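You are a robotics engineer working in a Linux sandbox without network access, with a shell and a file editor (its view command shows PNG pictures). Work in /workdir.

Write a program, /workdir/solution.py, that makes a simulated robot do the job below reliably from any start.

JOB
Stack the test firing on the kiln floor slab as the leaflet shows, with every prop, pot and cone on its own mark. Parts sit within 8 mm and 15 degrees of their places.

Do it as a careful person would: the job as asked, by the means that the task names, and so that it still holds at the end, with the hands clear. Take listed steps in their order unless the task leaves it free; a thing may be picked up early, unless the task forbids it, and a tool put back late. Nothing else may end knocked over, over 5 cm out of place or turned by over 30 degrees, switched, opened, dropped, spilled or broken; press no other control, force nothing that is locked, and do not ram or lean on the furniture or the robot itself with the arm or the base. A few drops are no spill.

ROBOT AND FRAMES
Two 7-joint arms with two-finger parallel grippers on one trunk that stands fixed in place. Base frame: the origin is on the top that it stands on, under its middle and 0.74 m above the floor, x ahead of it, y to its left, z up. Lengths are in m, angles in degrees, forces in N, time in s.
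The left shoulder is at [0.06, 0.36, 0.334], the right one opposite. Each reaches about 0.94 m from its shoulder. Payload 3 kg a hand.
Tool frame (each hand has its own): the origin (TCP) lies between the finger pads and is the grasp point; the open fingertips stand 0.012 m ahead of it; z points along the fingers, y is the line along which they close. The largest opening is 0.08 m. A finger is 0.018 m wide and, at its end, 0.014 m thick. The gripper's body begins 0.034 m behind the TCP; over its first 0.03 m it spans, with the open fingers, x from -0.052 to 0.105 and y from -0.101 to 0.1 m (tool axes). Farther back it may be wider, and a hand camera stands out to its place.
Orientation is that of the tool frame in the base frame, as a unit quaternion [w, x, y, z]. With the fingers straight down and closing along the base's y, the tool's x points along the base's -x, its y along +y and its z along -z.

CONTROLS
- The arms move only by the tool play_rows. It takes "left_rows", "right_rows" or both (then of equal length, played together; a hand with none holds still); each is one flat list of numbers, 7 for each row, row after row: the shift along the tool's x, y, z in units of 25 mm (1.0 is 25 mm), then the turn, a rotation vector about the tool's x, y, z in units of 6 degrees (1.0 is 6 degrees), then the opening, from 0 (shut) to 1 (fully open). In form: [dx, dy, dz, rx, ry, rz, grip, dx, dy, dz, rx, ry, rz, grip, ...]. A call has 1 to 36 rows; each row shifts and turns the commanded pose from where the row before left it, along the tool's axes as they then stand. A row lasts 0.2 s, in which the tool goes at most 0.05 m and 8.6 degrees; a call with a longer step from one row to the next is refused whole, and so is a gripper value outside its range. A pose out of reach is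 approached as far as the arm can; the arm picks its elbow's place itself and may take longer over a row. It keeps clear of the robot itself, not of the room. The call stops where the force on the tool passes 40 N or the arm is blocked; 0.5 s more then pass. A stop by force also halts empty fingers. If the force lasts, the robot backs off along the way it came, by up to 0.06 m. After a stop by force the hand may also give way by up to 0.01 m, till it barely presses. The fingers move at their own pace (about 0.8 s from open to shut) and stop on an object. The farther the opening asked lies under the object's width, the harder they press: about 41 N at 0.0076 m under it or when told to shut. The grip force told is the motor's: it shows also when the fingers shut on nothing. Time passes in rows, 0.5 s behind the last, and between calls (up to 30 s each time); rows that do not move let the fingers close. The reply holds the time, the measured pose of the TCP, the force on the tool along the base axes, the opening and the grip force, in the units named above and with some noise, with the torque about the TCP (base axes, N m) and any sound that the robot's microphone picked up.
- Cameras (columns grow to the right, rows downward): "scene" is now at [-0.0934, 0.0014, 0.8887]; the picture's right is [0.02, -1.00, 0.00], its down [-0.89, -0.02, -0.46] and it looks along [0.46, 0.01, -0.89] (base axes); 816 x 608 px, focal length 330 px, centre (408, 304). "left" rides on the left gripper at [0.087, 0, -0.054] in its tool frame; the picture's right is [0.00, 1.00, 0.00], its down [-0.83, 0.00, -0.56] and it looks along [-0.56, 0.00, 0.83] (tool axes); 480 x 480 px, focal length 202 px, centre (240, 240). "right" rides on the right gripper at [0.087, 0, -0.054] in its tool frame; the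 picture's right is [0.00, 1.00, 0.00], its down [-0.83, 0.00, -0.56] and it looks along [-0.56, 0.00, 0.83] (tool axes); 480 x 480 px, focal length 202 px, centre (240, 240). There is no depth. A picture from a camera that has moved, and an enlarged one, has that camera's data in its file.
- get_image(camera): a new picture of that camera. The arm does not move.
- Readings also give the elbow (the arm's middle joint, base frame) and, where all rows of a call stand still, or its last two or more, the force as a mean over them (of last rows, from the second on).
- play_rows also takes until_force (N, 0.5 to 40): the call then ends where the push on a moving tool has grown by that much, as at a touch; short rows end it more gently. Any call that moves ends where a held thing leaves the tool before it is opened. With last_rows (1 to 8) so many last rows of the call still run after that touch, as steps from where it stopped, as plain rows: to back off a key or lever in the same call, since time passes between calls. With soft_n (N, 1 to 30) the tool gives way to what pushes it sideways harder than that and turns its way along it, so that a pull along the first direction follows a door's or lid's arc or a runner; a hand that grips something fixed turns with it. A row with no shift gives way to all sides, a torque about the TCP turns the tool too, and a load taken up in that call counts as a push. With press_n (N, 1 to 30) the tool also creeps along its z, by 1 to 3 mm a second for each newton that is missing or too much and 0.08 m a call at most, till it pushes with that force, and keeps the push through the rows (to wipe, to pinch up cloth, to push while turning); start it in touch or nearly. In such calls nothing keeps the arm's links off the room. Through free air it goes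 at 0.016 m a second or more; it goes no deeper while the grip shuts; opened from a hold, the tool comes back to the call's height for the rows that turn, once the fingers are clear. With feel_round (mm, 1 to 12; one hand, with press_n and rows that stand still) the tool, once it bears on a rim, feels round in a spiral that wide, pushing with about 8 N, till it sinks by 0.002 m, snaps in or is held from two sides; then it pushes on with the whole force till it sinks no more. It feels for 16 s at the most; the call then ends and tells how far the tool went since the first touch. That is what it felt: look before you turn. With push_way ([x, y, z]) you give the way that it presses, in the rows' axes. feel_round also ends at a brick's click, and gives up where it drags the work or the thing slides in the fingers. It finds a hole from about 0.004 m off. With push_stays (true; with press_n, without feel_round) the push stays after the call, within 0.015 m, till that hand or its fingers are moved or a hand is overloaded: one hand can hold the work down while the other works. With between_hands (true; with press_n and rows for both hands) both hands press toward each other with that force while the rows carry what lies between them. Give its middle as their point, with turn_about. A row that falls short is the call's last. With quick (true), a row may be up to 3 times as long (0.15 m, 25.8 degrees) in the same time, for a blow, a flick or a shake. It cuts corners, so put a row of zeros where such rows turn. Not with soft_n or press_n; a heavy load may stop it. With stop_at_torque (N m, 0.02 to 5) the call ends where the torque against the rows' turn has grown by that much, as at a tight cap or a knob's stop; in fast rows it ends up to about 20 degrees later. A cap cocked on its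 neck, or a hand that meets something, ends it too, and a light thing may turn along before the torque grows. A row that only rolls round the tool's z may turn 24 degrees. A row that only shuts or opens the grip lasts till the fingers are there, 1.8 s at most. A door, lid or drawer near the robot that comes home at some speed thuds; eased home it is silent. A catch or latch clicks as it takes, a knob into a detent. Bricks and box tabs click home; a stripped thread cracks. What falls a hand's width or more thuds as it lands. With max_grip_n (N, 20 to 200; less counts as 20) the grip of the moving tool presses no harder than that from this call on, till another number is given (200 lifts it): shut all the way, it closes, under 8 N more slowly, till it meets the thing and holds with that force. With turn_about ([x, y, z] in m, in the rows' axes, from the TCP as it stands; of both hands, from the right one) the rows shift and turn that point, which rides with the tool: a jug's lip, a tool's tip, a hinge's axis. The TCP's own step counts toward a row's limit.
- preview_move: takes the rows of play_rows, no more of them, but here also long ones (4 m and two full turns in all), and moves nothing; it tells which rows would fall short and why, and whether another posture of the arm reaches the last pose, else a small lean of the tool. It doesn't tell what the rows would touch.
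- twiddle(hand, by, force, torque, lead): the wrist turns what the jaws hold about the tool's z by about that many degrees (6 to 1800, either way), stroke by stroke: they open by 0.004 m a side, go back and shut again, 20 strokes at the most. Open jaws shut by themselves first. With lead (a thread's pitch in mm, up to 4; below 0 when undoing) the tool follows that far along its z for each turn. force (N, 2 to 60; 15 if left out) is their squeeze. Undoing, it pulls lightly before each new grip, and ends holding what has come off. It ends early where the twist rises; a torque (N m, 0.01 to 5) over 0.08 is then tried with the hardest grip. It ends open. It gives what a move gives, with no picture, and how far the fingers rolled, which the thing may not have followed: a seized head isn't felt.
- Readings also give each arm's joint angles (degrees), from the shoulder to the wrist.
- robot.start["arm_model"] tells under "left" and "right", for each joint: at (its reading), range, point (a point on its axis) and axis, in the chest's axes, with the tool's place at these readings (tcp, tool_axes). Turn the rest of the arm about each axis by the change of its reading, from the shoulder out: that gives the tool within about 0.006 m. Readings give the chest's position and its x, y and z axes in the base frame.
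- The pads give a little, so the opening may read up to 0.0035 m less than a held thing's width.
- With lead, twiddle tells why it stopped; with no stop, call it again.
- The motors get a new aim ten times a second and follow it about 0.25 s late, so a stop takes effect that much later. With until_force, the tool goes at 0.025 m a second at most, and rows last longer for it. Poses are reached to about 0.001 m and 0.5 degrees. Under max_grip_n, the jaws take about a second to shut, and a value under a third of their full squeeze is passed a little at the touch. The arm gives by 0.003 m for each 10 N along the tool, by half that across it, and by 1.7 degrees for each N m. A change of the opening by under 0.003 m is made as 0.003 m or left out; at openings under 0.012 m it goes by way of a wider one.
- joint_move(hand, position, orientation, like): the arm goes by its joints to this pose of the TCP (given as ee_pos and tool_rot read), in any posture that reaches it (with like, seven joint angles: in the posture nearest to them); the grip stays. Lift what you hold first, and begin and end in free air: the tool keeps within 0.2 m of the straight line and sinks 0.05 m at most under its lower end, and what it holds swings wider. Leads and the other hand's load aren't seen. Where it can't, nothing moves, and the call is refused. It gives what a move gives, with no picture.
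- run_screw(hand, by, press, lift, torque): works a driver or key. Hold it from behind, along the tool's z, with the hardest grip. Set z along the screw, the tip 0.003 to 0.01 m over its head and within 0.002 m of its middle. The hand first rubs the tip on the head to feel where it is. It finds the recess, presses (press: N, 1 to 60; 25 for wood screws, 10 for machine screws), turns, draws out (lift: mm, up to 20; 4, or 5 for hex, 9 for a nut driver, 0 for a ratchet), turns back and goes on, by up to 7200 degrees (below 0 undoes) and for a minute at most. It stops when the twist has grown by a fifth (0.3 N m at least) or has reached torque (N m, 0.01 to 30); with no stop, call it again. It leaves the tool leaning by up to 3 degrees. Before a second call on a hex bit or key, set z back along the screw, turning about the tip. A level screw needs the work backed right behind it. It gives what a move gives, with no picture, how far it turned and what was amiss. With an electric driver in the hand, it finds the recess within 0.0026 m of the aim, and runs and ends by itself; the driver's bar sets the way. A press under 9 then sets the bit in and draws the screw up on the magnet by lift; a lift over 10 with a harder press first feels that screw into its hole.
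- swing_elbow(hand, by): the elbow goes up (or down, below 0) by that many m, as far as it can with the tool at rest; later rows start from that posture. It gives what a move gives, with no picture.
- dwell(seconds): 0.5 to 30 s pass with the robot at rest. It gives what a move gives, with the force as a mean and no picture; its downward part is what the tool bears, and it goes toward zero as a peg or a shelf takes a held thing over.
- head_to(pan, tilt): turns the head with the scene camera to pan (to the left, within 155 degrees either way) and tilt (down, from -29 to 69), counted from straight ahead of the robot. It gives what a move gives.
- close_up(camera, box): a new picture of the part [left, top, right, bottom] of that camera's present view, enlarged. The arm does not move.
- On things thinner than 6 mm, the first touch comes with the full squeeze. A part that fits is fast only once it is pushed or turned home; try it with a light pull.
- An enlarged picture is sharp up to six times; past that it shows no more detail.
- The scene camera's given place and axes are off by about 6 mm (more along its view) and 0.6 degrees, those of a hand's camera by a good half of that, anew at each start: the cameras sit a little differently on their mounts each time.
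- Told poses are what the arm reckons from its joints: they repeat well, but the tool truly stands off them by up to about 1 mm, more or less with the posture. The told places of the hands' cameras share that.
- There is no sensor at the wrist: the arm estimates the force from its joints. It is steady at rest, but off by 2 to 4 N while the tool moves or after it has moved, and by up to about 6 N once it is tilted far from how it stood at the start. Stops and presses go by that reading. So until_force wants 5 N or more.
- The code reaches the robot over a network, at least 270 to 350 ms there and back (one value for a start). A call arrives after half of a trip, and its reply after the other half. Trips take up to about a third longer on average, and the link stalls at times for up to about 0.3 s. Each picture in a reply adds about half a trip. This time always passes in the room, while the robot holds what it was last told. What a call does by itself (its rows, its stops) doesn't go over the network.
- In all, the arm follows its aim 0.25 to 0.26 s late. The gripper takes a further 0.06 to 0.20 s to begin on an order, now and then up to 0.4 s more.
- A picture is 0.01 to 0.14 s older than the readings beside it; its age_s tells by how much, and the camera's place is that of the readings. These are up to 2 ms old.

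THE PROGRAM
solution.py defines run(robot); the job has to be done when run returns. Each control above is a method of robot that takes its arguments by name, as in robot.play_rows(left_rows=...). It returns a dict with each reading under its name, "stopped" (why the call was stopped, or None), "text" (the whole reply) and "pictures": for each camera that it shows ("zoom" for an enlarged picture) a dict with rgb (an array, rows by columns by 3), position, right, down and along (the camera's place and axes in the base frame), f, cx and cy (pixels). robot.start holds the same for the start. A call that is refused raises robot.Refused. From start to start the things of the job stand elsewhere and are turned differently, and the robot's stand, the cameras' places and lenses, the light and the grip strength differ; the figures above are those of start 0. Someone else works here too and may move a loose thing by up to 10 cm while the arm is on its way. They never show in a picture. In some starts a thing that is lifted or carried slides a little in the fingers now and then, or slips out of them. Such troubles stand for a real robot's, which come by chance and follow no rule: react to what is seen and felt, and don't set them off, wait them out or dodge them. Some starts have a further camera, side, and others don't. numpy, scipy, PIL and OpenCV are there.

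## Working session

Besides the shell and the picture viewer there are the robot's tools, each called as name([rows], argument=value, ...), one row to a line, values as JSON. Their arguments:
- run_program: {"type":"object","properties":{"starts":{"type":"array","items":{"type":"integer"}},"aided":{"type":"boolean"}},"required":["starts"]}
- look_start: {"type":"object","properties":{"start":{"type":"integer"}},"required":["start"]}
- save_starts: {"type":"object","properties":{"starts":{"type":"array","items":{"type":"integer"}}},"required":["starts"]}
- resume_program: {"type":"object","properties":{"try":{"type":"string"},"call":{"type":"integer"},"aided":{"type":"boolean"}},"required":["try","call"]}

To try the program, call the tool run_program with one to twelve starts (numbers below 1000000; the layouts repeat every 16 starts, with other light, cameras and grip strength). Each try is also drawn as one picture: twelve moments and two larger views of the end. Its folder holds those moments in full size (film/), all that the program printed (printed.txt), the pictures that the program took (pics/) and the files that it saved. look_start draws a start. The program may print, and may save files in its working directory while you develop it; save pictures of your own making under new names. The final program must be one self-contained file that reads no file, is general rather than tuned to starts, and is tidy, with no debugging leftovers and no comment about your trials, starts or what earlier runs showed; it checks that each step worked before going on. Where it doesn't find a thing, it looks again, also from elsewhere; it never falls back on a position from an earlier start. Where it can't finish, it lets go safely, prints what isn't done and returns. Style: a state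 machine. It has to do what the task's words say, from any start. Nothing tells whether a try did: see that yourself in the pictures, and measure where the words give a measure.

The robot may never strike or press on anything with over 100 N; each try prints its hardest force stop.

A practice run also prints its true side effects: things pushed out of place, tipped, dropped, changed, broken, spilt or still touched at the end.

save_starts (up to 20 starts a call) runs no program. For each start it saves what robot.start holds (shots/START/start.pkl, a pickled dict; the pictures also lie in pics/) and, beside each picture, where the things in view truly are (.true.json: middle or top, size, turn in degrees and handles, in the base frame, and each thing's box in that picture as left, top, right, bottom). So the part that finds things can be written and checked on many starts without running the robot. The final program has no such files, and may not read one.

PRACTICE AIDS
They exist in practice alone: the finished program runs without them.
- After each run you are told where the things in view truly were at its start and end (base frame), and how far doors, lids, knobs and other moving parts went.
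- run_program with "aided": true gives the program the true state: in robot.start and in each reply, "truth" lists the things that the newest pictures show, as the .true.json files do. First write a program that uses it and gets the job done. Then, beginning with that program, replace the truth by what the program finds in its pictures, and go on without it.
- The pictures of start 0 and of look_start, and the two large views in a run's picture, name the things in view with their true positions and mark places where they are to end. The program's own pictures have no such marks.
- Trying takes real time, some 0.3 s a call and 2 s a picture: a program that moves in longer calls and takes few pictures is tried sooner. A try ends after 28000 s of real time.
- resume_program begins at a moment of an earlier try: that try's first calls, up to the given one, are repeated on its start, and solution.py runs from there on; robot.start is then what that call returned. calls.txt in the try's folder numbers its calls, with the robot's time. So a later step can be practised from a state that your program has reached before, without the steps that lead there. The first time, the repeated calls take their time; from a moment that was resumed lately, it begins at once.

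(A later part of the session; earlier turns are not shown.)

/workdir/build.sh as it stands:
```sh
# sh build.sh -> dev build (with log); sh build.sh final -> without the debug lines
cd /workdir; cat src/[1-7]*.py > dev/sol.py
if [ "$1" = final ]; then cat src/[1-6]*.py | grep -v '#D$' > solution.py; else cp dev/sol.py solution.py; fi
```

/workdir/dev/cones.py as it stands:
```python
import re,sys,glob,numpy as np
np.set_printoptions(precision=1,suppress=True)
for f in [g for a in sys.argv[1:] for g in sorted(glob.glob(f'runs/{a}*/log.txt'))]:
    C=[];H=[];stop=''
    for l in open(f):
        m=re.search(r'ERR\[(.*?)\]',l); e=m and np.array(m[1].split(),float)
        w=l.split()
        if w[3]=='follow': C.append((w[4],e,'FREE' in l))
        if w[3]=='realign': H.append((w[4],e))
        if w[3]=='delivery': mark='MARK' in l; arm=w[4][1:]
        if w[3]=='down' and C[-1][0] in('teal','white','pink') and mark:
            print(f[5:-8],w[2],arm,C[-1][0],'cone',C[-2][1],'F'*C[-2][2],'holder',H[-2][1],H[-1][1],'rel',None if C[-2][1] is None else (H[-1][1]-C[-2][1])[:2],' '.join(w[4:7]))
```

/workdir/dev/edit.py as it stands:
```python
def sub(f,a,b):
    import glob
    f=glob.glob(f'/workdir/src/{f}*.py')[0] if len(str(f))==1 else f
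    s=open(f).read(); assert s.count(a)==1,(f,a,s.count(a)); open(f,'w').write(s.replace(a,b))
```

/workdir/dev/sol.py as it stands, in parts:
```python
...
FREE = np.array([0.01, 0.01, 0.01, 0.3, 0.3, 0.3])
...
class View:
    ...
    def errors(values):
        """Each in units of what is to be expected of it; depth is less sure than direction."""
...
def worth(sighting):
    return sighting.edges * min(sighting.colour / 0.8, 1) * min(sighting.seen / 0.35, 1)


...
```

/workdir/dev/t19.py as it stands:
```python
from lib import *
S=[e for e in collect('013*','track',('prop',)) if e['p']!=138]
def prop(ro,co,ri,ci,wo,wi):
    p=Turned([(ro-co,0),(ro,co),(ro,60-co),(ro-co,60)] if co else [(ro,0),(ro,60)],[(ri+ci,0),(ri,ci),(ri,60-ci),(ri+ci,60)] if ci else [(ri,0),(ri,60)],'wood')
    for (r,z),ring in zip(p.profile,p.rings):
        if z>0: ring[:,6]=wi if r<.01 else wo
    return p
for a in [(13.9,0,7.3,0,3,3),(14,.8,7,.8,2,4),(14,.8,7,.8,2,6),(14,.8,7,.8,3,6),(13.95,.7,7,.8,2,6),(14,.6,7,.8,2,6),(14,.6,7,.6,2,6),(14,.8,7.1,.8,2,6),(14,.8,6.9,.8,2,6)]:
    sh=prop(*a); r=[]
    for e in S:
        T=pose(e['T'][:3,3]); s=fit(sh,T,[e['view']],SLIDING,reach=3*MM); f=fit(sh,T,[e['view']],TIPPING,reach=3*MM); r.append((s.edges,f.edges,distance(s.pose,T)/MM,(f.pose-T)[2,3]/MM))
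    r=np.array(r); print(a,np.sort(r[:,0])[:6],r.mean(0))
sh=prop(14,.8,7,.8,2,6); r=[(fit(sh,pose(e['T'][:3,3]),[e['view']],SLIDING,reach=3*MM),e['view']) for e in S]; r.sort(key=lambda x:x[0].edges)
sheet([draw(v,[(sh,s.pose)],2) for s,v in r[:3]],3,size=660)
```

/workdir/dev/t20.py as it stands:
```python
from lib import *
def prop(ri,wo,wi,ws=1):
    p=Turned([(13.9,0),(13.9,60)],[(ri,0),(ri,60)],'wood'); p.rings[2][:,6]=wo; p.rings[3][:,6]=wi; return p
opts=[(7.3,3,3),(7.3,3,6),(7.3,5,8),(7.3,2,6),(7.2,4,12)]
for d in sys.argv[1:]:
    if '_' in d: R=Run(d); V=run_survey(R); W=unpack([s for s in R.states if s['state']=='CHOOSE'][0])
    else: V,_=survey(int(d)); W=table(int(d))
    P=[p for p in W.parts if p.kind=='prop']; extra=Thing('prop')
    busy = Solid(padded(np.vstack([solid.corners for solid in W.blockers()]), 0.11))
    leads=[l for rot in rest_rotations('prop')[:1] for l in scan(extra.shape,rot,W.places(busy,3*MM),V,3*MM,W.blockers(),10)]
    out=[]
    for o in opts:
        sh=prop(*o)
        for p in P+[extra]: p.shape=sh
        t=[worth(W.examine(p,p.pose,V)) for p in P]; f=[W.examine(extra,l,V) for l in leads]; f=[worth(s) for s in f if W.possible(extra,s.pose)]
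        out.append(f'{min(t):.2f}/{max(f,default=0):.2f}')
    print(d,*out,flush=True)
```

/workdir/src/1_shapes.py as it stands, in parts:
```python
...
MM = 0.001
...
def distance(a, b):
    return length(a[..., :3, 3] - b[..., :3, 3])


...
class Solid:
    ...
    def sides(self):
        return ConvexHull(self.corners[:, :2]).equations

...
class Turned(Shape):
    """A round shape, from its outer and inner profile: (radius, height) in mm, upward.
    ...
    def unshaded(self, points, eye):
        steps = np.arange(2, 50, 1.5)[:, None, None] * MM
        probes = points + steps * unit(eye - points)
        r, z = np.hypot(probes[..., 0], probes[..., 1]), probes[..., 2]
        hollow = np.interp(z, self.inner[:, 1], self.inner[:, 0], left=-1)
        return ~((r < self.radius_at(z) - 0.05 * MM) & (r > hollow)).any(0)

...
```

View /workdir/dev/m.jpg

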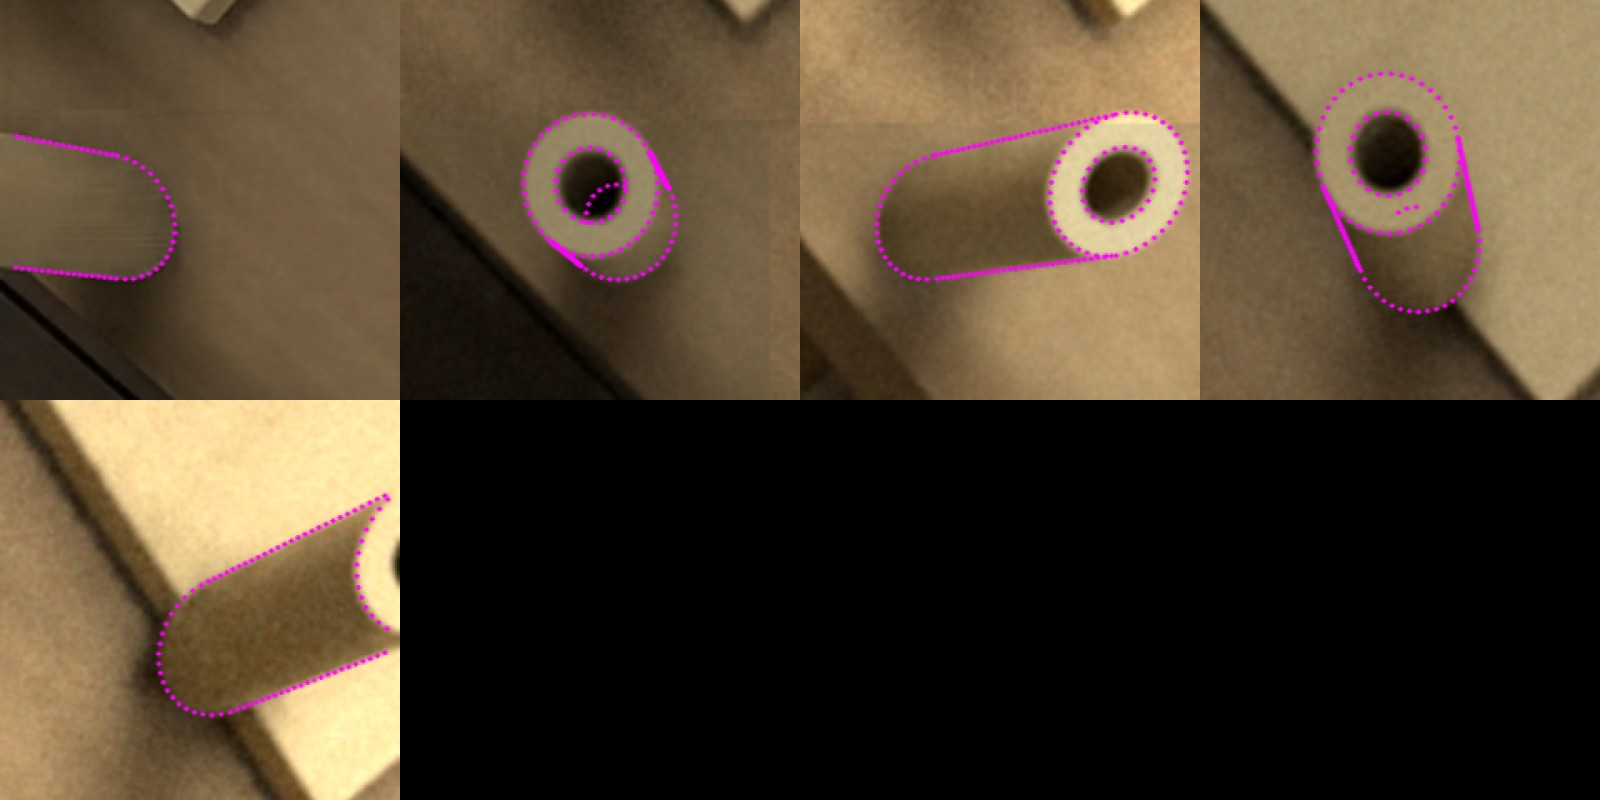

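```bash
cd /workdir && python3 - <<'E'
import sys; sys.path.insert(0,'/workdir/dev')
from edit import sub
sub(1,'np.arange(2, 50, 1.5)','np.arange(2, 62, 1.5)')
sub('/workdir/dev/t20.py','[(7.3,3,3),(7.3,3,6),(7.3,5,8),(7.3,2,6),(7.2,4,12)]','[(7.3,3,3),(7,3,3),(7,3,6),(6.8,3,6),(7,5,8)]')
sub('/workdir/dev/t19.py','''(14,.8,7,.8,2,4),(14,.8,7,.8,2,6),(14,.8,7,.8,3,6),(13.95,.7,7,.8,2,6),(14,.6,7,.8,2,6),(14,.6,7,.6,2,6),(14,.8,7.1,.8,2,6),(14,.8,6.9,.8,2,6)]''','''(13.9,0,7,0,3,3),(13.9,0,7,0,3,6),(13.9,0,6.8,0,3,6),(13.9,0,7,0,5,8)]''')
E
sh build.sh; python3 dev/t20.py 013_start{0,3,10,19} 0 1 5 7 & python3 dev/t19.py; wait
```

```text
(13.9, 0, 7.3, 0, 3, 3) [0.53 0.59 0.7  0.74 0.78 0.79] [ 0.84  0.85  0.58 -0.04]
(13.9, 0, 7, 0, 3, 3) [0.63 0.66 0.76 0.79 0.79 0.81] [0.87 0.91 0.64 0.08]
(13.9, 0, 7, 0, 3, 6) [0.64 0.72 0.77 0.79 0.8  0.81] [ 0.86  0.91  0.66 -0.09]
(13.9, 0, 6.8, 0, 3, 6) [0.64 0.75 0.78 0.79 0.8  0.81] [0.87 0.92 0.68 0.27]
(13.9, 0, 7, 0, 5, 8) [0.66 0.69 0.81 0.81 0.81 0.82] [ 0.87  0.91  0.66 -0.09]
013_start0 0.58/0.32 0.65/0.31 0.63/0.29 0.70/0.42 0.53/0.28
013_start3 0.86/0.43 0.88/0.43 0.88/0.42 0.88/0.43 0.90/0.40
013_start10 0.84/0.59 0.87/0.56 0.87/0.52 0.88/0.56 0.88/0.50
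013_start19 0.76/0.37 0.79/0.37 0.79/0.40 0.81/0.30 0.80/0.39
0 0.59/0.42 0.67/0.40 0.68/0.37 0.73/0.38 0.66/0.37
1 0.78/0.41 0.81/0.40 0.81/0.39 0.83/0.38 0.83/0.40
5 0.83/0.48 0.85/0.49 0.85/0.51 0.85/0.51 0.86/0.46
7 0.67/0.31 0.73/0.32 0.75/0.38 0.79/0.33 0.73/0.32
```

```bash
cd /workdir && python3 - <<'E'
import sys; sys.path.insert(0,'/workdir/dev')
from edit import sub
sub(1,'''    """A prop has the table's colour, so its end faces count for more than its sides."""
    prop = Turned([(13.9, 0), (13.9, 60)], [(7.3, 0), (7.3, 60)], "wood")
    for ring in prop.rings[2:4]:
        ring[:, 6] = 3
''','''    """A prop has the table's colour, so its top rim and its dark bore count for more than its sides."""
    prop = Turned([(13.9, 0), (13.9, 60)], [(6.8, 0), (6.8, 60)], "wood")
    prop.rings[2][:, 6], prop.rings[3][:, 6] = 3, 6
''')
sub(3,'''        if worth(sighting) > 0.55:
            # A fallen''','''        if worth(sighting) > (0.55 if distance(sighting.pose, last) > 3 * MM else 0.48):
            # A fallen''')
E
sh build.sh
```

```text
(no output)
```

run_program(starts=[1,2,5,6,7,8,10,11,12,13,14,15], aided=true)

```text
start 1: the simulator could not run this start; take another

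start 2: the simulator could not run this start; take another

start 5: the program did not end by itself; ended at 54 s after 41 calls; force stops 0; side effects: none; picture: runs/014_start5/film.png
truly, at the start (base frame, m): kiln floor slab middle [0.468, 0.002, 0.009], turned 79.0 degrees; kiln prop middle [0.671, -0.255, 0.03], turned 170.0 degrees; kiln prop middle [0.631, 0.078, 0.03], turned -90.0 degrees; kiln prop middle [0.653, -0.025, 0.03], turned -84.0 degrees; round kiln shelf middle [0.45, -0.249, 0.033], turned 92.0 degrees; green bud vase middle [0.435, 0.152, 0.033], turned -65.0 degrees; blue test beaker middle [0.657, -0.086, 0.02], turned 91.0 degrees; red thumb pot middle [0.343, 0.356, 0.019], turned -58.0 degrees; yellow brush jar middle [0.694, 0.134, 0.015], turned 89.0 degrees; cone holder middle [0.537, 0.181, 0.017], turned -99.0 degrees; pink firing cone middle [0.611, 0.234, 0.037], turned 89.0 degrees; white firing cone middle [0.612, 0.289, 0.037], turned 89.0 degrees; teal firing cone middle [0.609, 0.179, 0.037], turned 89.0 degrees; test ware board middle [0.511, 0.237, 0.005], turned 89.0 degrees; kiln furniture board middle [0.492, -0.248, 0.015], turned 92.0 degrees; yellow painting shirt middle [0.261, 0.48, 0.033], its own corners (two of the hem, then the upper outer ends) [[0.345, 0.49, 0.002], [0.275, 0.476, 0.001], [0.216, 0.578, 0.001], [0.321, 0.406, 0.001]], the middle of its top edge [0.174, 0.506, 0.002], 21% lying open
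truly, at the end (base frame, m): kiln floor slab middle [0.468, 0.002, 0.009], turned 79.0 degrees; kiln prop middle [0.671, -0.255, 0.03], turned 170.0 degrees; kiln prop middle [0.631, 0.078, 0.03], turned -90.0 degrees; kiln prop middle [0.653, -0.025, 0.03], turned -84.0 degrees; round kiln shelf middle [0.45, -0.249, 0.033], turned 92.0 degrees; green bud vase middle [0.435, 0.152, 0.033], turned -65.0 degrees; blue test beaker middle [0.657, -0.086, 0.02], turned 91.0 degrees; red thumb pot middle [0.343, 0.356, 0.019], turned -58.0 degrees; yellow brush jar middle [0.694, 0.134, 0.015], turned 89.0 degrees; cone holder middle [0.537, 0.181, 0.017], turned -99.0 degrees; pink firing cone middle [0.611, 0.234, 0.037], turned 89.0 degrees; white firing cone middle [0.612, 0.289, 0.037], turned 89.0 degrees; teal firing cone middle [0.609, 0.179, 0.037], turned 89.0 degrees; firing leaflet middle [0.237, -0.019, 0.133], turned 90.0 degrees; test ware board middle [0.511, 0.237, 0.005], turned 89.0 degrees; kiln furniture board middle [0.492, -0.248, 0.015], turned 92.0 degrees

start 6: the program ran to its end; ended at 553 s after 345 calls; force stops 0; side effects: none; picture: runs/014_start6/film.png
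truly, at the start (base frame, m): kiln floor slab middle [0.47, -0.026, 0.009], turned 84.0 degrees; kiln prop middle [0.621, -0.372, 0.013], turned -176.0 degrees; kiln prop middle [0.614, -0.44, 0.03], turned -122.0 degrees; kiln prop middle [0.614, -0.09, 0.03], turned 6.0 degrees; round kiln shelf middle [0.452, -0.239, 0.033], turned 91.0 degrees; green bud vase middle [0.382, 0.237, 0.033], turned 13.0 degrees; blue test beaker middle [0.621, 0.003, 0.02], turned 30.0 degrees; red thumb pot middle [0.456, 0.402, 0.019], turned -123.0 degrees; yellow brush jar middle [0.628, 0.063, 0.021], turned -40.0 degrees; cone holder middle [0.552, 0.234, 0.017], turned 92.0 degrees; pink firing cone middle [0.612, 0.236, 0.037], turned 92.0 degrees; white firing cone middle [0.609, 0.291, 0.037], turned 92.0 degrees; teal firing cone middle [0.614, 0.181, 0.037], turned 92.0 degrees; kiln furniture board middle [0.494, -0.239, 0.015], turned 91.0 degrees; test ware board middle [0.512, 0.232, 0.005], turned 92.0 degrees; yellow painting shirt middle [0.261, 0.48, 0.033], its own corners (two of the hem, then the upper outer ends) [[0.345, 0.49, 0.002], [0.275, 0.476, 0.001], [0.216, 0.578, 0.001], [0.321, 0.406, 0.001]], the middle of its top edge [0.174, 0.506, 0.002], 21% lying open
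truly, at the end (base frame, m): kiln floor slab middle [0.47, -0.026, 0.009], turned 84.0 degrees; kiln prop middle [0.502, 0.018, 0.048], turned -74.0 degrees; kiln prop middle [0.492, -0.078, 0.048], turned 147.0 degrees; kiln prop middle [0.415, -0.021, 0.048], turned -25.0 degrees; round kiln shelf middle [0.471, -0.026, 0.082], turned 84.0 degrees; green bud vase middle [0.439, -0.071, 0.042], turned -17.0 degrees; blue test beaker middle [0.448, 0.023, 0.038], turned 104.0 degrees; red thumb pot middle [0.441, -0.065, 0.105], turned 102.0 degrees; yellow brush jar middle [0.45, 0.019, 0.107], turned 65.0 degrees; cone holder middle [0.516, -0.031, 0.094], turned 84.0 degrees; pink firing cone middle [0.513, -0.061, 0.119], turned 48.0 degrees; white firing cone middle [0.516, -0.031, 0.119], turned 139.0 degrees; teal firing cone middle [0.519, -0.001, 0.119], turned -27.0 degrees
The test firing is stacked.

start 7: the program ran to its end; ended at 1050 s after 549 calls; force stops 0; side effects: none; picture: runs/014_start7/film.png
truly, at the start (base frame, m): kiln floor slab middle [0.45, 0.008, 0.009], turned 96.0 degrees; kiln prop middle [0.564, -0.216, 0.039], turned -71.0 degrees; kiln prop middle [0.613, -0.415, 0.03], turned -36.0 degrees; kiln prop middle [0.671, -0.272, 0.03], turned -55.0 degrees; round kiln shelf middle [0.45, -0.23, 0.033], turned 92.0 degrees; green bud vase middle [0.675, 0.286, 0.024], turned 95.0 degrees; blue test beaker middle [0.413, 0.405, 0.02], turned -132.0 degrees; red thumb pot middle [0.671, 0.178, 0.016], turned -92.0 degrees; yellow brush jar middle [0.308, 0.302, 0.015], turned -75.0 degrees; cone holder middle [0.454, 0.281, 0.017], turned -152.0 degrees; pink firing cone middle [0.59, 0.243,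 0.037], turned 90.0 degrees; white firing cone middle [0.59, 0.298, 0.037], turned 90.0 degrees; teal firing cone middle [0.59, 0.188, 0.037], turned 90.0 degrees; kiln furniture board middle [0.492, -0.228, 0.015], turned 92.0 degrees; test ware board middle [0.49, 0.243, 0.005], turned 90.0 degrees; firing leaflet middle [0.223, 0.023, 0.133], turned 89.0 degrees
truly, at the end (base frame, m): kiln floor slab middle [0.45, 0.008, 0.009], turned 96.0 degrees; kiln prop middle [0.394, 0.002, 0.048], turned 154.0 degrees; kiln prop middle [0.482, -0.037, 0.048], turned -36.0 degrees; round kiln shelf middle [0.45, 0.01, 0.082], turned 96.0 degrees; green bud vase middle [0.428, -0.041, 0.042], turned 95.0 degrees; blue test beaker middle [0.418, 0.051, 0.038], turned -133.0 degrees; red thumb pot middle [0.429, -0.035, 0.105], turned 178.0 degrees; yellow brush jar middle [0.42, 0.049, 0.107], turned -178.0 degrees; cone holder middle [0.496, 0.012, 0.094], turned 96.0 degrees; pink firing cone middle [0.499, -0.017, 0.119], turned 60.0 degrees; white firing cone middle [0.496, 0.012, 0.119], turned 60.0 degrees; teal firing cone middle [0.493, 0.042, 0.119], turned 75.0 degrees
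Setback: joint_move was refused (it found no way there; nothing moved)
Setback: joint_move was refused (it found no way there; nothing moved)
Setback: joint_move was refused (it found no way there; nothing moved)
Setback: joint_move was refused (it found no way there; nothing moved)
Setback: joint_move was refused (it found no way there; nothing moved)
Setback: joint_move was refused (it found no way there; nothing moved)
The test firing is stacked.

start 8: the program ran to its end; ended at 554 s after 335 calls; force stops 0; side effects: none; picture: runs/014_start8/film.png
truly, at the start (base frame, m): kiln floor slab middle [0.471, 0.001, 0.009], turned 94.0 degrees; kiln prop middle [0.609, -0.237, 0.039], turned -176.0 degrees; kiln prop middle [0.573, -0.404, 0.03], turned 31.0 degrees; kiln prop middle [0.678, -0.108, 0.03], turned 56.0 degrees; round kiln shelf middle [0.458, -0.229, 0.033], turned 86.0 degrees; green bud vase middle [0.441, 0.277, 0.033], turned -139.0 degrees; blue test beaker middle [0.651, -0.004, 0.02], turned -61.0 degrees; red thumb pot middle [0.396, 0.181, 0.028], turned -72.0 degrees; yellow brush jar middle [0.625, 0.096, 0.021], turned 149.0 degrees; cone holder middle [0.521, 0.185, 0.017], turned -12.0 degrees; pink firing cone middle [0.592, 0.257, 0.037], turned 89.0 degrees; white firing cone middle [0.593, 0.312, 0.037], turned 89.0 degrees; teal firing cone middle [0.591, 0.202, 0.037], turned 89.0 degrees; test ware board middle [0.492, 0.259, 0.005], turned 89.0 degrees; kiln furniture board middle [0.5, -0.231, 0.015], turned 86.0 degrees; yellow painting shirt middle [0.261, 0.48, 0.033], its own corners (two of the hem, then the upper outer ends) [[0.345, 0.49, 0.002], [0.275, 0.476, 0.001], [0.216, 0.578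, 0.001], [0.321, 0.406, 0.001]], the middle of its top edge [0.174, 0.506, 0.002], 21% lying open
truly, at the end (base frame, m): kiln floor slab middle [0.471, 0.001, 0.009], turned 94.0 degrees; kiln prop middle [0.496, 0.051, 0.048], turned -87.0 degrees; kiln prop middle [0.502, -0.046, 0.048], turned -29.0 degrees; kiln prop middle [0.415, -0.003, 0.048], turned -154.0 degrees; round kiln shelf middle [0.472, 0.002, 0.082], turned 93.0 degrees; green bud vase middle [0.447, -0.047, 0.042], turned -169.0 degrees; blue test beaker middle [0.44, 0.047, 0.038], turned -151.0 degrees; red thumb pot middle [0.447, -0.041, 0.105], turned -73.0 degrees; yellow brush jar middle [0.443, 0.042, 0.107], turned -151.0 degrees; cone holder middle [0.516, 0.006, 0.094], turned 94.0 degrees; pink firing cone middle [0.518, -0.023, 0.119], turned 29.0 degrees; white firing cone middle [0.516, 0.006, 0.119], turned 59.0 degrees; teal firing cone middle [0.513, 0.036, 0.119], turned 149.0 degrees
truly, parts that move: green mailer front wall turns from 90 (shut) to 0 (open) degrees: 0 at the start, 0 to 0 on the way, 0 at the end
The test firing is stacked.

start 10: the program ran to its end; ended at 582 s after 351 calls; force stops 0; side effects: none; picture: runs/014_start10/film.png
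truly, at the start (base frame, m): kiln floor slab middle [0.422, 0.08, 0.009], turned 96.0 degrees; kiln prop middle [0.575, -0.348, 0.03], turned -153.0 degrees; kiln prop middle [0.624, -0.141, 0.03], turned -127.0 degrees; kiln prop middle [0.622, -0.24, 0.03], turned -15.0 degrees; round kiln shelf middle [0.403, -0.199, 0.033], turned 88.0 degrees; green bud vase middle [0.499, 0.309, 0.033], turned 122.0 degrees; blue test beaker middle [0.472, 0.246, 0.029], turned 165.0 degrees; red thumb pot middle [0.626, 0.352, 0.019], turned 29.0 degrees; yellow brush jar middle [0.23, 0.35, 0.021], turned -123.0 degrees; cone holder middle [0.582, 0.045, 0.008], turned -32.0 degrees; pink firing cone middle [0.55, 0.29, 0.037], turned 90.0 degrees; white firing cone middle [0.55, 0.345, 0.037], turned 90.0 degrees; teal firing cone middle [0.55, 0.235, 0.037], turned 90.0 degrees; kiln furniture board middle [0.445, -0.2, 0.015], turned 88.0 degrees; test ware board middle [0.45, 0.29, 0.005], turned 90.0 degrees; firing leaflet middle [0.176, 0.049, 0.133], turned 88.0 degrees
truly, at the end (base frame, m): kiln floor slab middle [0.422, 0.08, 0.009], turned 96.0 degrees; kiln prop middle [0.455, 0.033, 0.048], turned -107.0 degrees; kiln prop middle [0.366, 0.073, 0.048], turned 173.0 degrees; kiln prop middle [0.445, 0.13, 0.048], turned -15.0 degrees; round kiln shelf middle [0.423, 0.081, 0.082], turned 96.0 degrees; green bud vase middle [0.399, 0.03, 0.042], turned -87.0 degrees; blue test beaker middle [0.392, 0.123, 0.038], turned 104.0 degrees; red thumb pot middle [0.402, 0.036, 0.105], turned 29.0 degrees; yellow brush jar middle [0.393, 0.12, 0.107], turned -167.0 degrees; cone holder middle [0.468, 0.084, 0.094], turned 96.0 degrees; pink firing cone middle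 [0.471, 0.054, 0.119], turned 59.0 degrees; white firing cone middle [0.468, 0.084, 0.119], turned 60.0 degrees; teal firing cone middle [0.465, 0.114, 0.119], turned 76.0 degrees
The test firing is stacked.

start 11: the program ran to its end; ended at 586 s after 335 calls; force stops 0; side effects: none; picture: runs/014_start11/film.png
truly, at the start (base frame, m): kiln floor slab middle [0.449, 0.116, 0.009], turned 88.0 degrees; kiln prop middle [0.674, -0.14, 0.03], turned -153.0 degrees; kiln prop middle [0.648, -0.012, 0.03], turned -38.0 degrees; kiln prop middle [0.611, -0.284, 0.03], turned 100.0 degrees; round kiln shelf middle [0.458, -0.14, 0.033], turned 90.0 degrees; green bud vase middle [0.384, 0.364, 0.033], turned 56.0 degrees; blue test beaker middle [0.662, 0.248, 0.02], turned 152.0 degrees; red thumb pot middle [0.66, 0.399, 0.019], turned -72.0 degrees; yellow brush jar middle [0.321, 0.434, 0.021], turned -29.0 degrees; cone holder middle [0.651, 0.101, 0.008], turned -64.0 degrees; pink firing cone middle [0.612, 0.376, 0.037], turned 98.0 degrees; white firing cone middle [0.604, 0.431, 0.037], turned 98.0 degrees; teal firing cone middle [0.619, 0.322, 0.037], turned 98.0 degrees; kiln furniture board middle [0.5, -0.14, 0.015], turned 90.0 degrees; test ware board middle [0.513, 0.362, 0.005], turned 98.0 degrees; firing leaflet middle [0.228, 0.115, 0.133], turned 89.0 degrees
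truly, at the end (base frame, m): kiln floor slab middle [0.449, 0.116, 0.009], turned 88.0 degrees; kiln prop middle [0.478, 0.164, 0.048], turned -64.0 degrees; kiln prop middle [0.393, 0.117, 0.048], turned 7.0 degrees; kiln prop middle [0.475, 0.067, 0.048], turned 146.0 degrees; round kiln shelf middle [0.45, 0.117, 0.082], turned 88.0 degrees; green bud vase middle [0.421, 0.07, 0.042], turned -4.0 degrees; blue test beaker middle [0.424, 0.164, 0.038], turned 153.0 degrees; red thumb pot middle [0.422, 0.076, 0.105], turned -148.0 degrees; yellow brush jar middle [0.426, 0.16, 0.107], turned 76.0 degrees; cone holder middle [0.493, 0.113, 0.094], turned 88.0 degrees; pink firing cone middle [0.492, 0.083, 0.119], turned -67.0 degrees; white firing cone middle [0.493, 0.113, 0.119], turned -102.0 degrees; teal firing cone middle [0.494, 0.143, 0.119], turned -37.0 degrees; test ware board middle [0.513, 0.362, 0.005], turned 98.0 degrees
The test firing is stacked.

start 12: the program ran to its end; ended at 670 s after 432 calls; force stops 0; side effects: none; picture: runs/014_start12/film.png
truly, at the start (base frame, m): kiln floor slab middle [0.454, 0.024, 0.009], turned 84.0 degrees; kiln prop middle [0.694, 0.079, 0.03], turned -170.0 degrees; kiln prop middle [0.592, -0.435, 0.03], turned 157.0 degrees; kiln prop middle [0.437, -0.42, 0.03], turned -75.0 degrees; round kiln shelf middle [0.478, -0.226, 0.033], turned 99.0 degrees; green bud vase middle [0.526, 0.187, 0.033], turned 129.0 degrees; blue test beaker middle [0.437, 0.381, 0.02], turned -163.0 degrees; red thumb pot middle [0.597, 0.468, 0.019], turned -160.0 degrees; yellow brush jar middle [0.411, 0.435, 0.021], turned -94.0 degrees; cone holder middle [0.66, 0.178, 0.008], turned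 94.0 degrees; pink firing cone middle [0.6, 0.24, 0.037], turned 90.0 degrees; white firing cone middle [0.6, 0.295, 0.037], turned 90.0 degrees; teal firing cone middle [0.6, 0.185, 0.037], turned 90.0 degrees; test ware board middle [0.5, 0.24, 0.005], turned 90.0 degrees; kiln furniture board middle [0.519, -0.22, 0.015], turned 99.0 degrees; firing leaflet middle [0.223, 0.014, 0.133], turned 93.0 degrees
truly, at the end (base frame, m): kiln floor slab middle [0.454, 0.024, 0.009], turned 84.0 degrees; kiln prop middle [0.399, 0.03, 0.048], turned -126.0 degrees; kiln prop middle [0.476, -0.028, 0.048], turned -143.0 degrees; kiln prop middle [0.488, 0.069, 0.048], turned -75.0 degrees; round kiln shelf middle [0.456, 0.025, 0.082], turned 83.0 degrees; green bud vase middle [0.422, -0.02, 0.042], turned -6.0 degrees; blue test beaker middle [0.433, 0.073, 0.038], turned -164.0 degrees; red thumb pot middle [0.597, 0.468, 0.019], turned -160.0 degrees; yellow brush jar middle [0.411, 0.435, 0.021], turned -94.0 degrees; cone holder middle [0.66, 0.178, 0.008], turned 94.0 degrees; pink firing cone middle [0.629, 0.049, 0.028], turned 180.0 degrees; white firing cone middle [0.6, 0.295, 0.037], turned 90.0 degrees; teal firing cone middle [0.649, -0.048, 0.028], turned -150.0 degrees
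Setback: no way was found to bring the cone holder to its mark
Setback: no way was found to bring the cone holder to its mark
Setback: no way was found to bring the cone holder to its mark
Setback: no way was found to bring the cone holder to its mark
Setback: no way was found to bring the cone holder to its mark
Setback: no way was found to bring the cone holder to its mark
Setback: no way was found to bring the cone holder to its mark
Not done; not on their marks: cone holder, teal cone, white cone, pink cone, yellow jar, red pot.

start 13: the program ran to its end; ended at 796 s after 440 calls; force stops 0; side effects: none; picture: runs/014_start13/film.png
truly, at the start (base frame, m): kiln floor slab middle [0.467, -0.003, 0.009], turned 94.0 degrees; kiln prop middle [0.463, -0.386, 0.03], turned 34.0 degrees; kiln prop middle [0.664, 0.11, 0.03], turned -177.0 degrees; kiln prop middle [0.64, -0.2, 0.039], turned -150.0 degrees; round kiln shelf middle [0.474, -0.224, 0.033], turned 89.0 degrees; green bud vase middle [0.316, 0.269, 0.016], turned 84.0 degrees; blue test beaker middle [0.687, 0.201, 0.02], turned -51.0 degrees; red thumb pot middle [0.611, -0.081, 0.019], turned -110.0 degrees; yellow brush jar middle [0.514, 0.389, 0.021], turned 24.0 degrees; cone holder middle [0.449, 0.231, 0.017], turned -30.0 degrees; pink firing cone middle [0.6, 0.24, 0.037], turned 90.0 degrees; white firing cone middle [0.6, 0.295, 0.037], turned 90.0 degrees; teal firing cone middle [0.6, 0.185, 0.037], turned 90.0 degrees; kiln furniture board middle [0.516, -0.225, 0.015], turned 89.0 degrees; test ware board middle [0.5, 0.24, 0.005], turned 90.0 degrees
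truly, at the end (base frame, m): kiln floor slab middle [0.467, -0.003, 0.009], turned 94.0 degrees; kiln prop middle [0.498, -0.049, 0.048], turned 34.0 degrees; kiln prop middle [0.411, -0.006, 0.048], turned 124.0 degrees; kiln prop middle [0.492, 0.047, 0.048], turned -150.0 degrees; round kiln shelf middle [0.469, -0.002, 0.082], turned 94.0 degrees; green bud vase middle [0.444, -0.051, 0.042], turned -154.0 degrees; blue test beaker middle [0.437, 0.042, 0.038], turned -36.0 degrees; red thumb pot middle [0.446, -0.044, 0.105], turned -6.0 degrees; yellow brush jar middle [0.44, 0.039, 0.107], turned 24.0 degrees; cone holder middle [0.514, 0.001, 0.094], turned 94.0 degrees; pink firing cone middle [0.516, -0.029, 0.119], turned 55.0 degrees; white firing cone middle [0.514, 0.001, 0.119], turned 54.0 degrees; teal firing cone middle [0.513, 0.031, 0.119], turned 51.0 degrees
Setback: the right hand was stopped on its way
The test firing is stacked.

start 14: the simulator could not run this start; take another

start 15: the program ran to its end; ended at 645 s after 357 calls; force stops 0; side effects: none; picture: runs/014_start15/film.png
truly, at the start (base frame, m): kiln floor slab middle [0.47, -0.028, 0.009], turned 96.0 degrees; kiln prop middle [0.685, -0.089, 0.03], turned -18.0 degrees; kiln prop middle [0.609, -0.383, 0.03], turned -92.0 degrees; kiln prop middle [0.663, -0.254, 0.03], turned -159.0 degrees; round kiln shelf middle [0.452, -0.24, 0.033], turned 91.0 degrees; green bud vase middle [0.291, 0.358, 0.024], turned -30.0 degrees; blue test beaker middle [0.672, 0.218, 0.02], turned 15.0 degrees; red thumb pot middle [0.407, 0.302, 0.028], turned 128.0 degrees; yellow brush jar middle [0.645, 0.075, 0.021], turned -174.0 degrees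; cone holder middle [0.558, 0.181, 0.017], turned -82.0 degrees; pink firing cone middle [0.6, 0.24, 0.037], turned 90.0 degrees; white firing cone middle [0.6, 0.295, 0.037], turned 90.0 degrees; teal firing cone middle [0.6, 0.185, 0.037], turned 90.0 degrees; test ware board middle [0.5, 0.24, 0.005], turned 90.0 degrees; kiln furniture board middle [0.494, -0.239, 0.015], turned 91.0 degrees; yellow painting shirt middle [0.261, 0.48, 0.033], its own corners (two of the hem, then the upper outer ends) [[0.345, 0.49, 0.002], [0.275, 0.476, 0.001], [0.216, 0.578, 0.001], [0.321, 0.406, 0.001]], the middle of its top edge [0.174, 0.506, 0.002], 21% lying open
truly, at the end (base frame, m): kiln floor slab middle [0.47, -0.028, 0.009], turned 96.0 degrees; kiln prop middle [0.415, -0.033, 0.048], turned -93.0 degrees; kiln prop middle [0.503, -0.073, 0.048], turned 75.0 degrees; kiln prop middle [0.494, 0.023, 0.048], turned -159.0 degrees; round kiln shelf middle [0.472, -0.027, 0.082], turned 96.0 degrees; green bud vase middle [0.447, -0.077, 0.042], turned -30.0 degrees; blue test beaker middle [0.438, 0.017, 0.038], turned 75.0 degrees; red thumb pot middle [0.45, -0.071, 0.105], turned 68.0 degrees; yellow brush jar middle [0.443, 0.012, 0.107], turned -113.0 degrees; cone holder middle [0.517, -0.022, 0.094], turned 96.0 degrees; pink firing cone middle [0.52, -0.051, 0.119], turned 59.0 degrees; white firing cone middle [0.517, -0.021, 0.119], turned 60.0 degrees; teal firing cone middle [0.514, 0.008, 0.119], turned 164.0 degrees
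The test firing is stacked.
```

```bash
cd /workdir; cp solution.py dev/sol_014.py; ls runs | grep 014; cat runs/014_start5/printed.txt; tail -3 runs/014_start5/log.txt | cut -c1-200; tail -3 runs/014_start5/calls.txt | cut -c1-200; dmesg 2>/dev/null | tail -3; cat /sys/fs/cgroup/memory.events /sys/fs/cgroup/memory.peak 2>/dev/null; free -m; grep -B4 "SETBACK" runs/014_start7/log.txt | cut -c1-200 | head -50; grep -E "transfer" runs/014_start12/log.txt | tail -11 | cut -c1-170; python3 dev/cones.py 014 | awk '{print $1,$4,$(NF-5),$(NF-4),$(NF-3),$NF}' | paste - - -
```

```text
014_start1
014_start10
014_start11
014_start12
014_start13
014_start14
014_start15
014_start2
014_start5
014_start6
014_start7
014_start8
45 c34 p16 glide None [-1.1 -1.2 -0.5]
45 c35 p17 route left 0.18 0.00
49 c38 p18 route left 0.16 0.00
39 52.4 s joint_move
40 53.6 s play_rows
41 53.9 s close_up
               total        used        free      shared  buff/cache   available
Mem:            3984         351        3627          13         233        3633
Swap:              0           0           0
575 c300 p114 follow yellow <(308.4 301.4 59.9 yaw2 tilt93.6@-177) e0.94 c1.00 s0.78>  -0.02 [0.0 -0.3 -1.2] ERR[0.4 -0.6 -0.1] tilt 94
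575 c300 p114 == CARRY
575 c300 p114 delivery <right yellow cost 6.0 pitch 30 at [-4.0 0.0 0.0] open 44 goal (494.5 303.5 26.0 yaw93 tilt90.0@3) spot>
575 c300 p114 route right 0.12 0.00
578 c302 p114 SETBACK joint_move was refused (it found no way there; nothing moved)
--
619 c322 p122 follow yellow <(309.2 301.2 59.4 yaw0 tilt93.8@-178) e0.90 c1.00 s0.76>  0.00 [-0.0 -0.4 -2.5] ERR[0.2 -0.8 -0.6] tilt 94
619 c322 p122 == CARRY
619 c322 p122 delivery <right yellow cost 5.7 pitch 30 at [-4.0 0.0 0.0] open 44 goal (494.5 303.5 26.0 yaw92 tilt90.0@2) spot>
619 c322 p122 route right 0.12 0.00
622 c324 p122 SETBACK joint_move was refused (it found no way there; nothing moved)
--
665 c346 p130 follow yellow <(306.0 300.0 60.4 yaw-0 tilt93.2@-179) e0.93 c1.00 s0.78> FREE 0.18 [0.8 -0.2 -1.3] ERR[1.0 -1.0 -0.6] tilt 93
665 c346 p130 == CARRY
665 c346 p130 delivery <right yellow cost 6.0 pitch 30 at [-4.0 0.0 0.0] open 44 goal (494.5 303.5 26.0 yaw92 tilt90.0@2) spot>
665 c346 p130 route right 0.12 0.00
668 c348 p130 SETBACK joint_move was refused (it found no way there; nothing moved)
--
708 c368 p138 follow yellow <(306.7 301.7 60.6 yaw1 tilt92.4@-179) e0.89 c1.00 s0.78>  0.04 [0.1 -0.5 -1.5] ERR[-0.3 -0.3 0.6] tilt 93
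708 c368 p138 == CARRY
708 c368 p138 delivery <right yellow cost 6.0 pitch 30 at [-4.0 -0.0 0.0] open 44 goal (494.5 303.5 26.0 yaw-89 tilt90.0@1) spot>
708 c368 p138 route right 0.12 0.00
710 c370 p138 SETBACK joint_move was refused (it found no way there; nothing moved)
--
754 c392 p146 follow yellow <(304.4 302.6 60.7 yaw-1 tilt93.5@-179) e0.92 c1.00 s0.78>  0.01 [0.0 -0.2 -1.4] ERR[0.4 -0.4 0.7] tilt 94
754 c392 p146 == CARRY
754 c392 p146 delivery <right yellow cost 6.2 pitch 30 at [-4.0 0.0 0.0] open 44 goal (494.5 303.5 26.0 yaw91 tilt90.0@1) spot>
754 c392 p146 route right 0.12 0.00
756 c394 p146 SETBACK joint_move was refused (it found no way there; nothing moved)
--
800 c416 p154 follow yellow <(300.6 302.8 60.9 yaw2 tilt93.7@-179) e0.93 c1.00 s0.79>  -0.01 [0.0 -0.4 -0.6] ERR[0.6 -0.2 -0.1] tilt 94
800 c416 p154 == CARRY
800 c416 p154 delivery <right yellow cost 6.8 pitch 30 at [-4.0 0.0 0.0] open 44 goal (494.5 303.5 26.0 yaw90 tilt90.0@0) spot>
800 c416 p154 route right 0.12 0.00
803 c418 p154 SETBACK joint_move was refused (it found no way there; nothing moved)
248 c139 p55 transfer <right prop cost 0.2 pitch 0 at [0.0 0.0 13.0] open 38 goal (476.6 -27.1 48.0 yaw165 tilt0.0) MARK>
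294 c166 p65 transfer <left shelf cost 0.4 pitch 0 at [46.5 0.0 -3.3] open 69 goal (454.4 24.7 82.0 yaw-6 tilt0.0) MARK>
331 c189 p73 transfer <left teal cost 0.1 pitch 0 at [0.0 -0.0 -5.5] open 23 goal (648.8 -48.2 28.0 yaw120 tilt0.0) spot>
365 c208 p80 transfer <left pink cost 0.2 pitch 0 at [0.0 0.0 -5.5] open 23 goal (629.3 49.0 28.0 yaw90 tilt0.0) spot>
401 c228 p88 transfer None
445 c262 p106 transfer None
490 c296 p124 transfer None
535 c330 p142 transfer None
580 c364 p160 transfer None
624 c398 p178 transfer None
668 c432 p196 transfer None
014_start10 teal rel [-0.4 -0.6] -0.1]	014_start10 white [ 0.2 -0.8] -0.7]	014_start10 pink rel [-0.5 -0.3] -0.0]
014_start11 teal rel [-2.2 -0.1] 0.3]	014_start11 white rel [-0.3 -0.8] 0.4]	014_start11 pink rel [-0.5 -0.8] 0.8]
014_start13 teal rel [0.1 0.7] 1.0]	014_start13 white [ 1. -0.7] 9.1]	014_start13 white [ 0.9 -0.1] 10.2]
014_start13 white [ 1.4 -0.2] 0.5]	014_start13 pink rel [0.3 0.5] 0.4]	014_start15 teal rel [-0.7 -0.2] -0.1]
014_start15 white rel [-0.1 0.9] 0.9]	014_start15 pink rel [-0.1 0.3] 0.6]	014_start6 teal [ 0.3 -0.9] 0.3]
014_start6 white rel [0.3 0.4] 0.8]	014_start6 pink [ 0. -0.2] 1.1]	014_start7 teal [ 0.6 -1.8] 0.8]
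014_start7 white [0.7 0. ] 0.0]	014_start7 pink rel [-0.4 -0.1] 0.3]	014_start8 teal rel [-2. -0.4] -0.1]
014_start8 white [ 0.3 -1.4] 0.2]	014_start8 pink rel [0.4 0.8] 0.7]	
```

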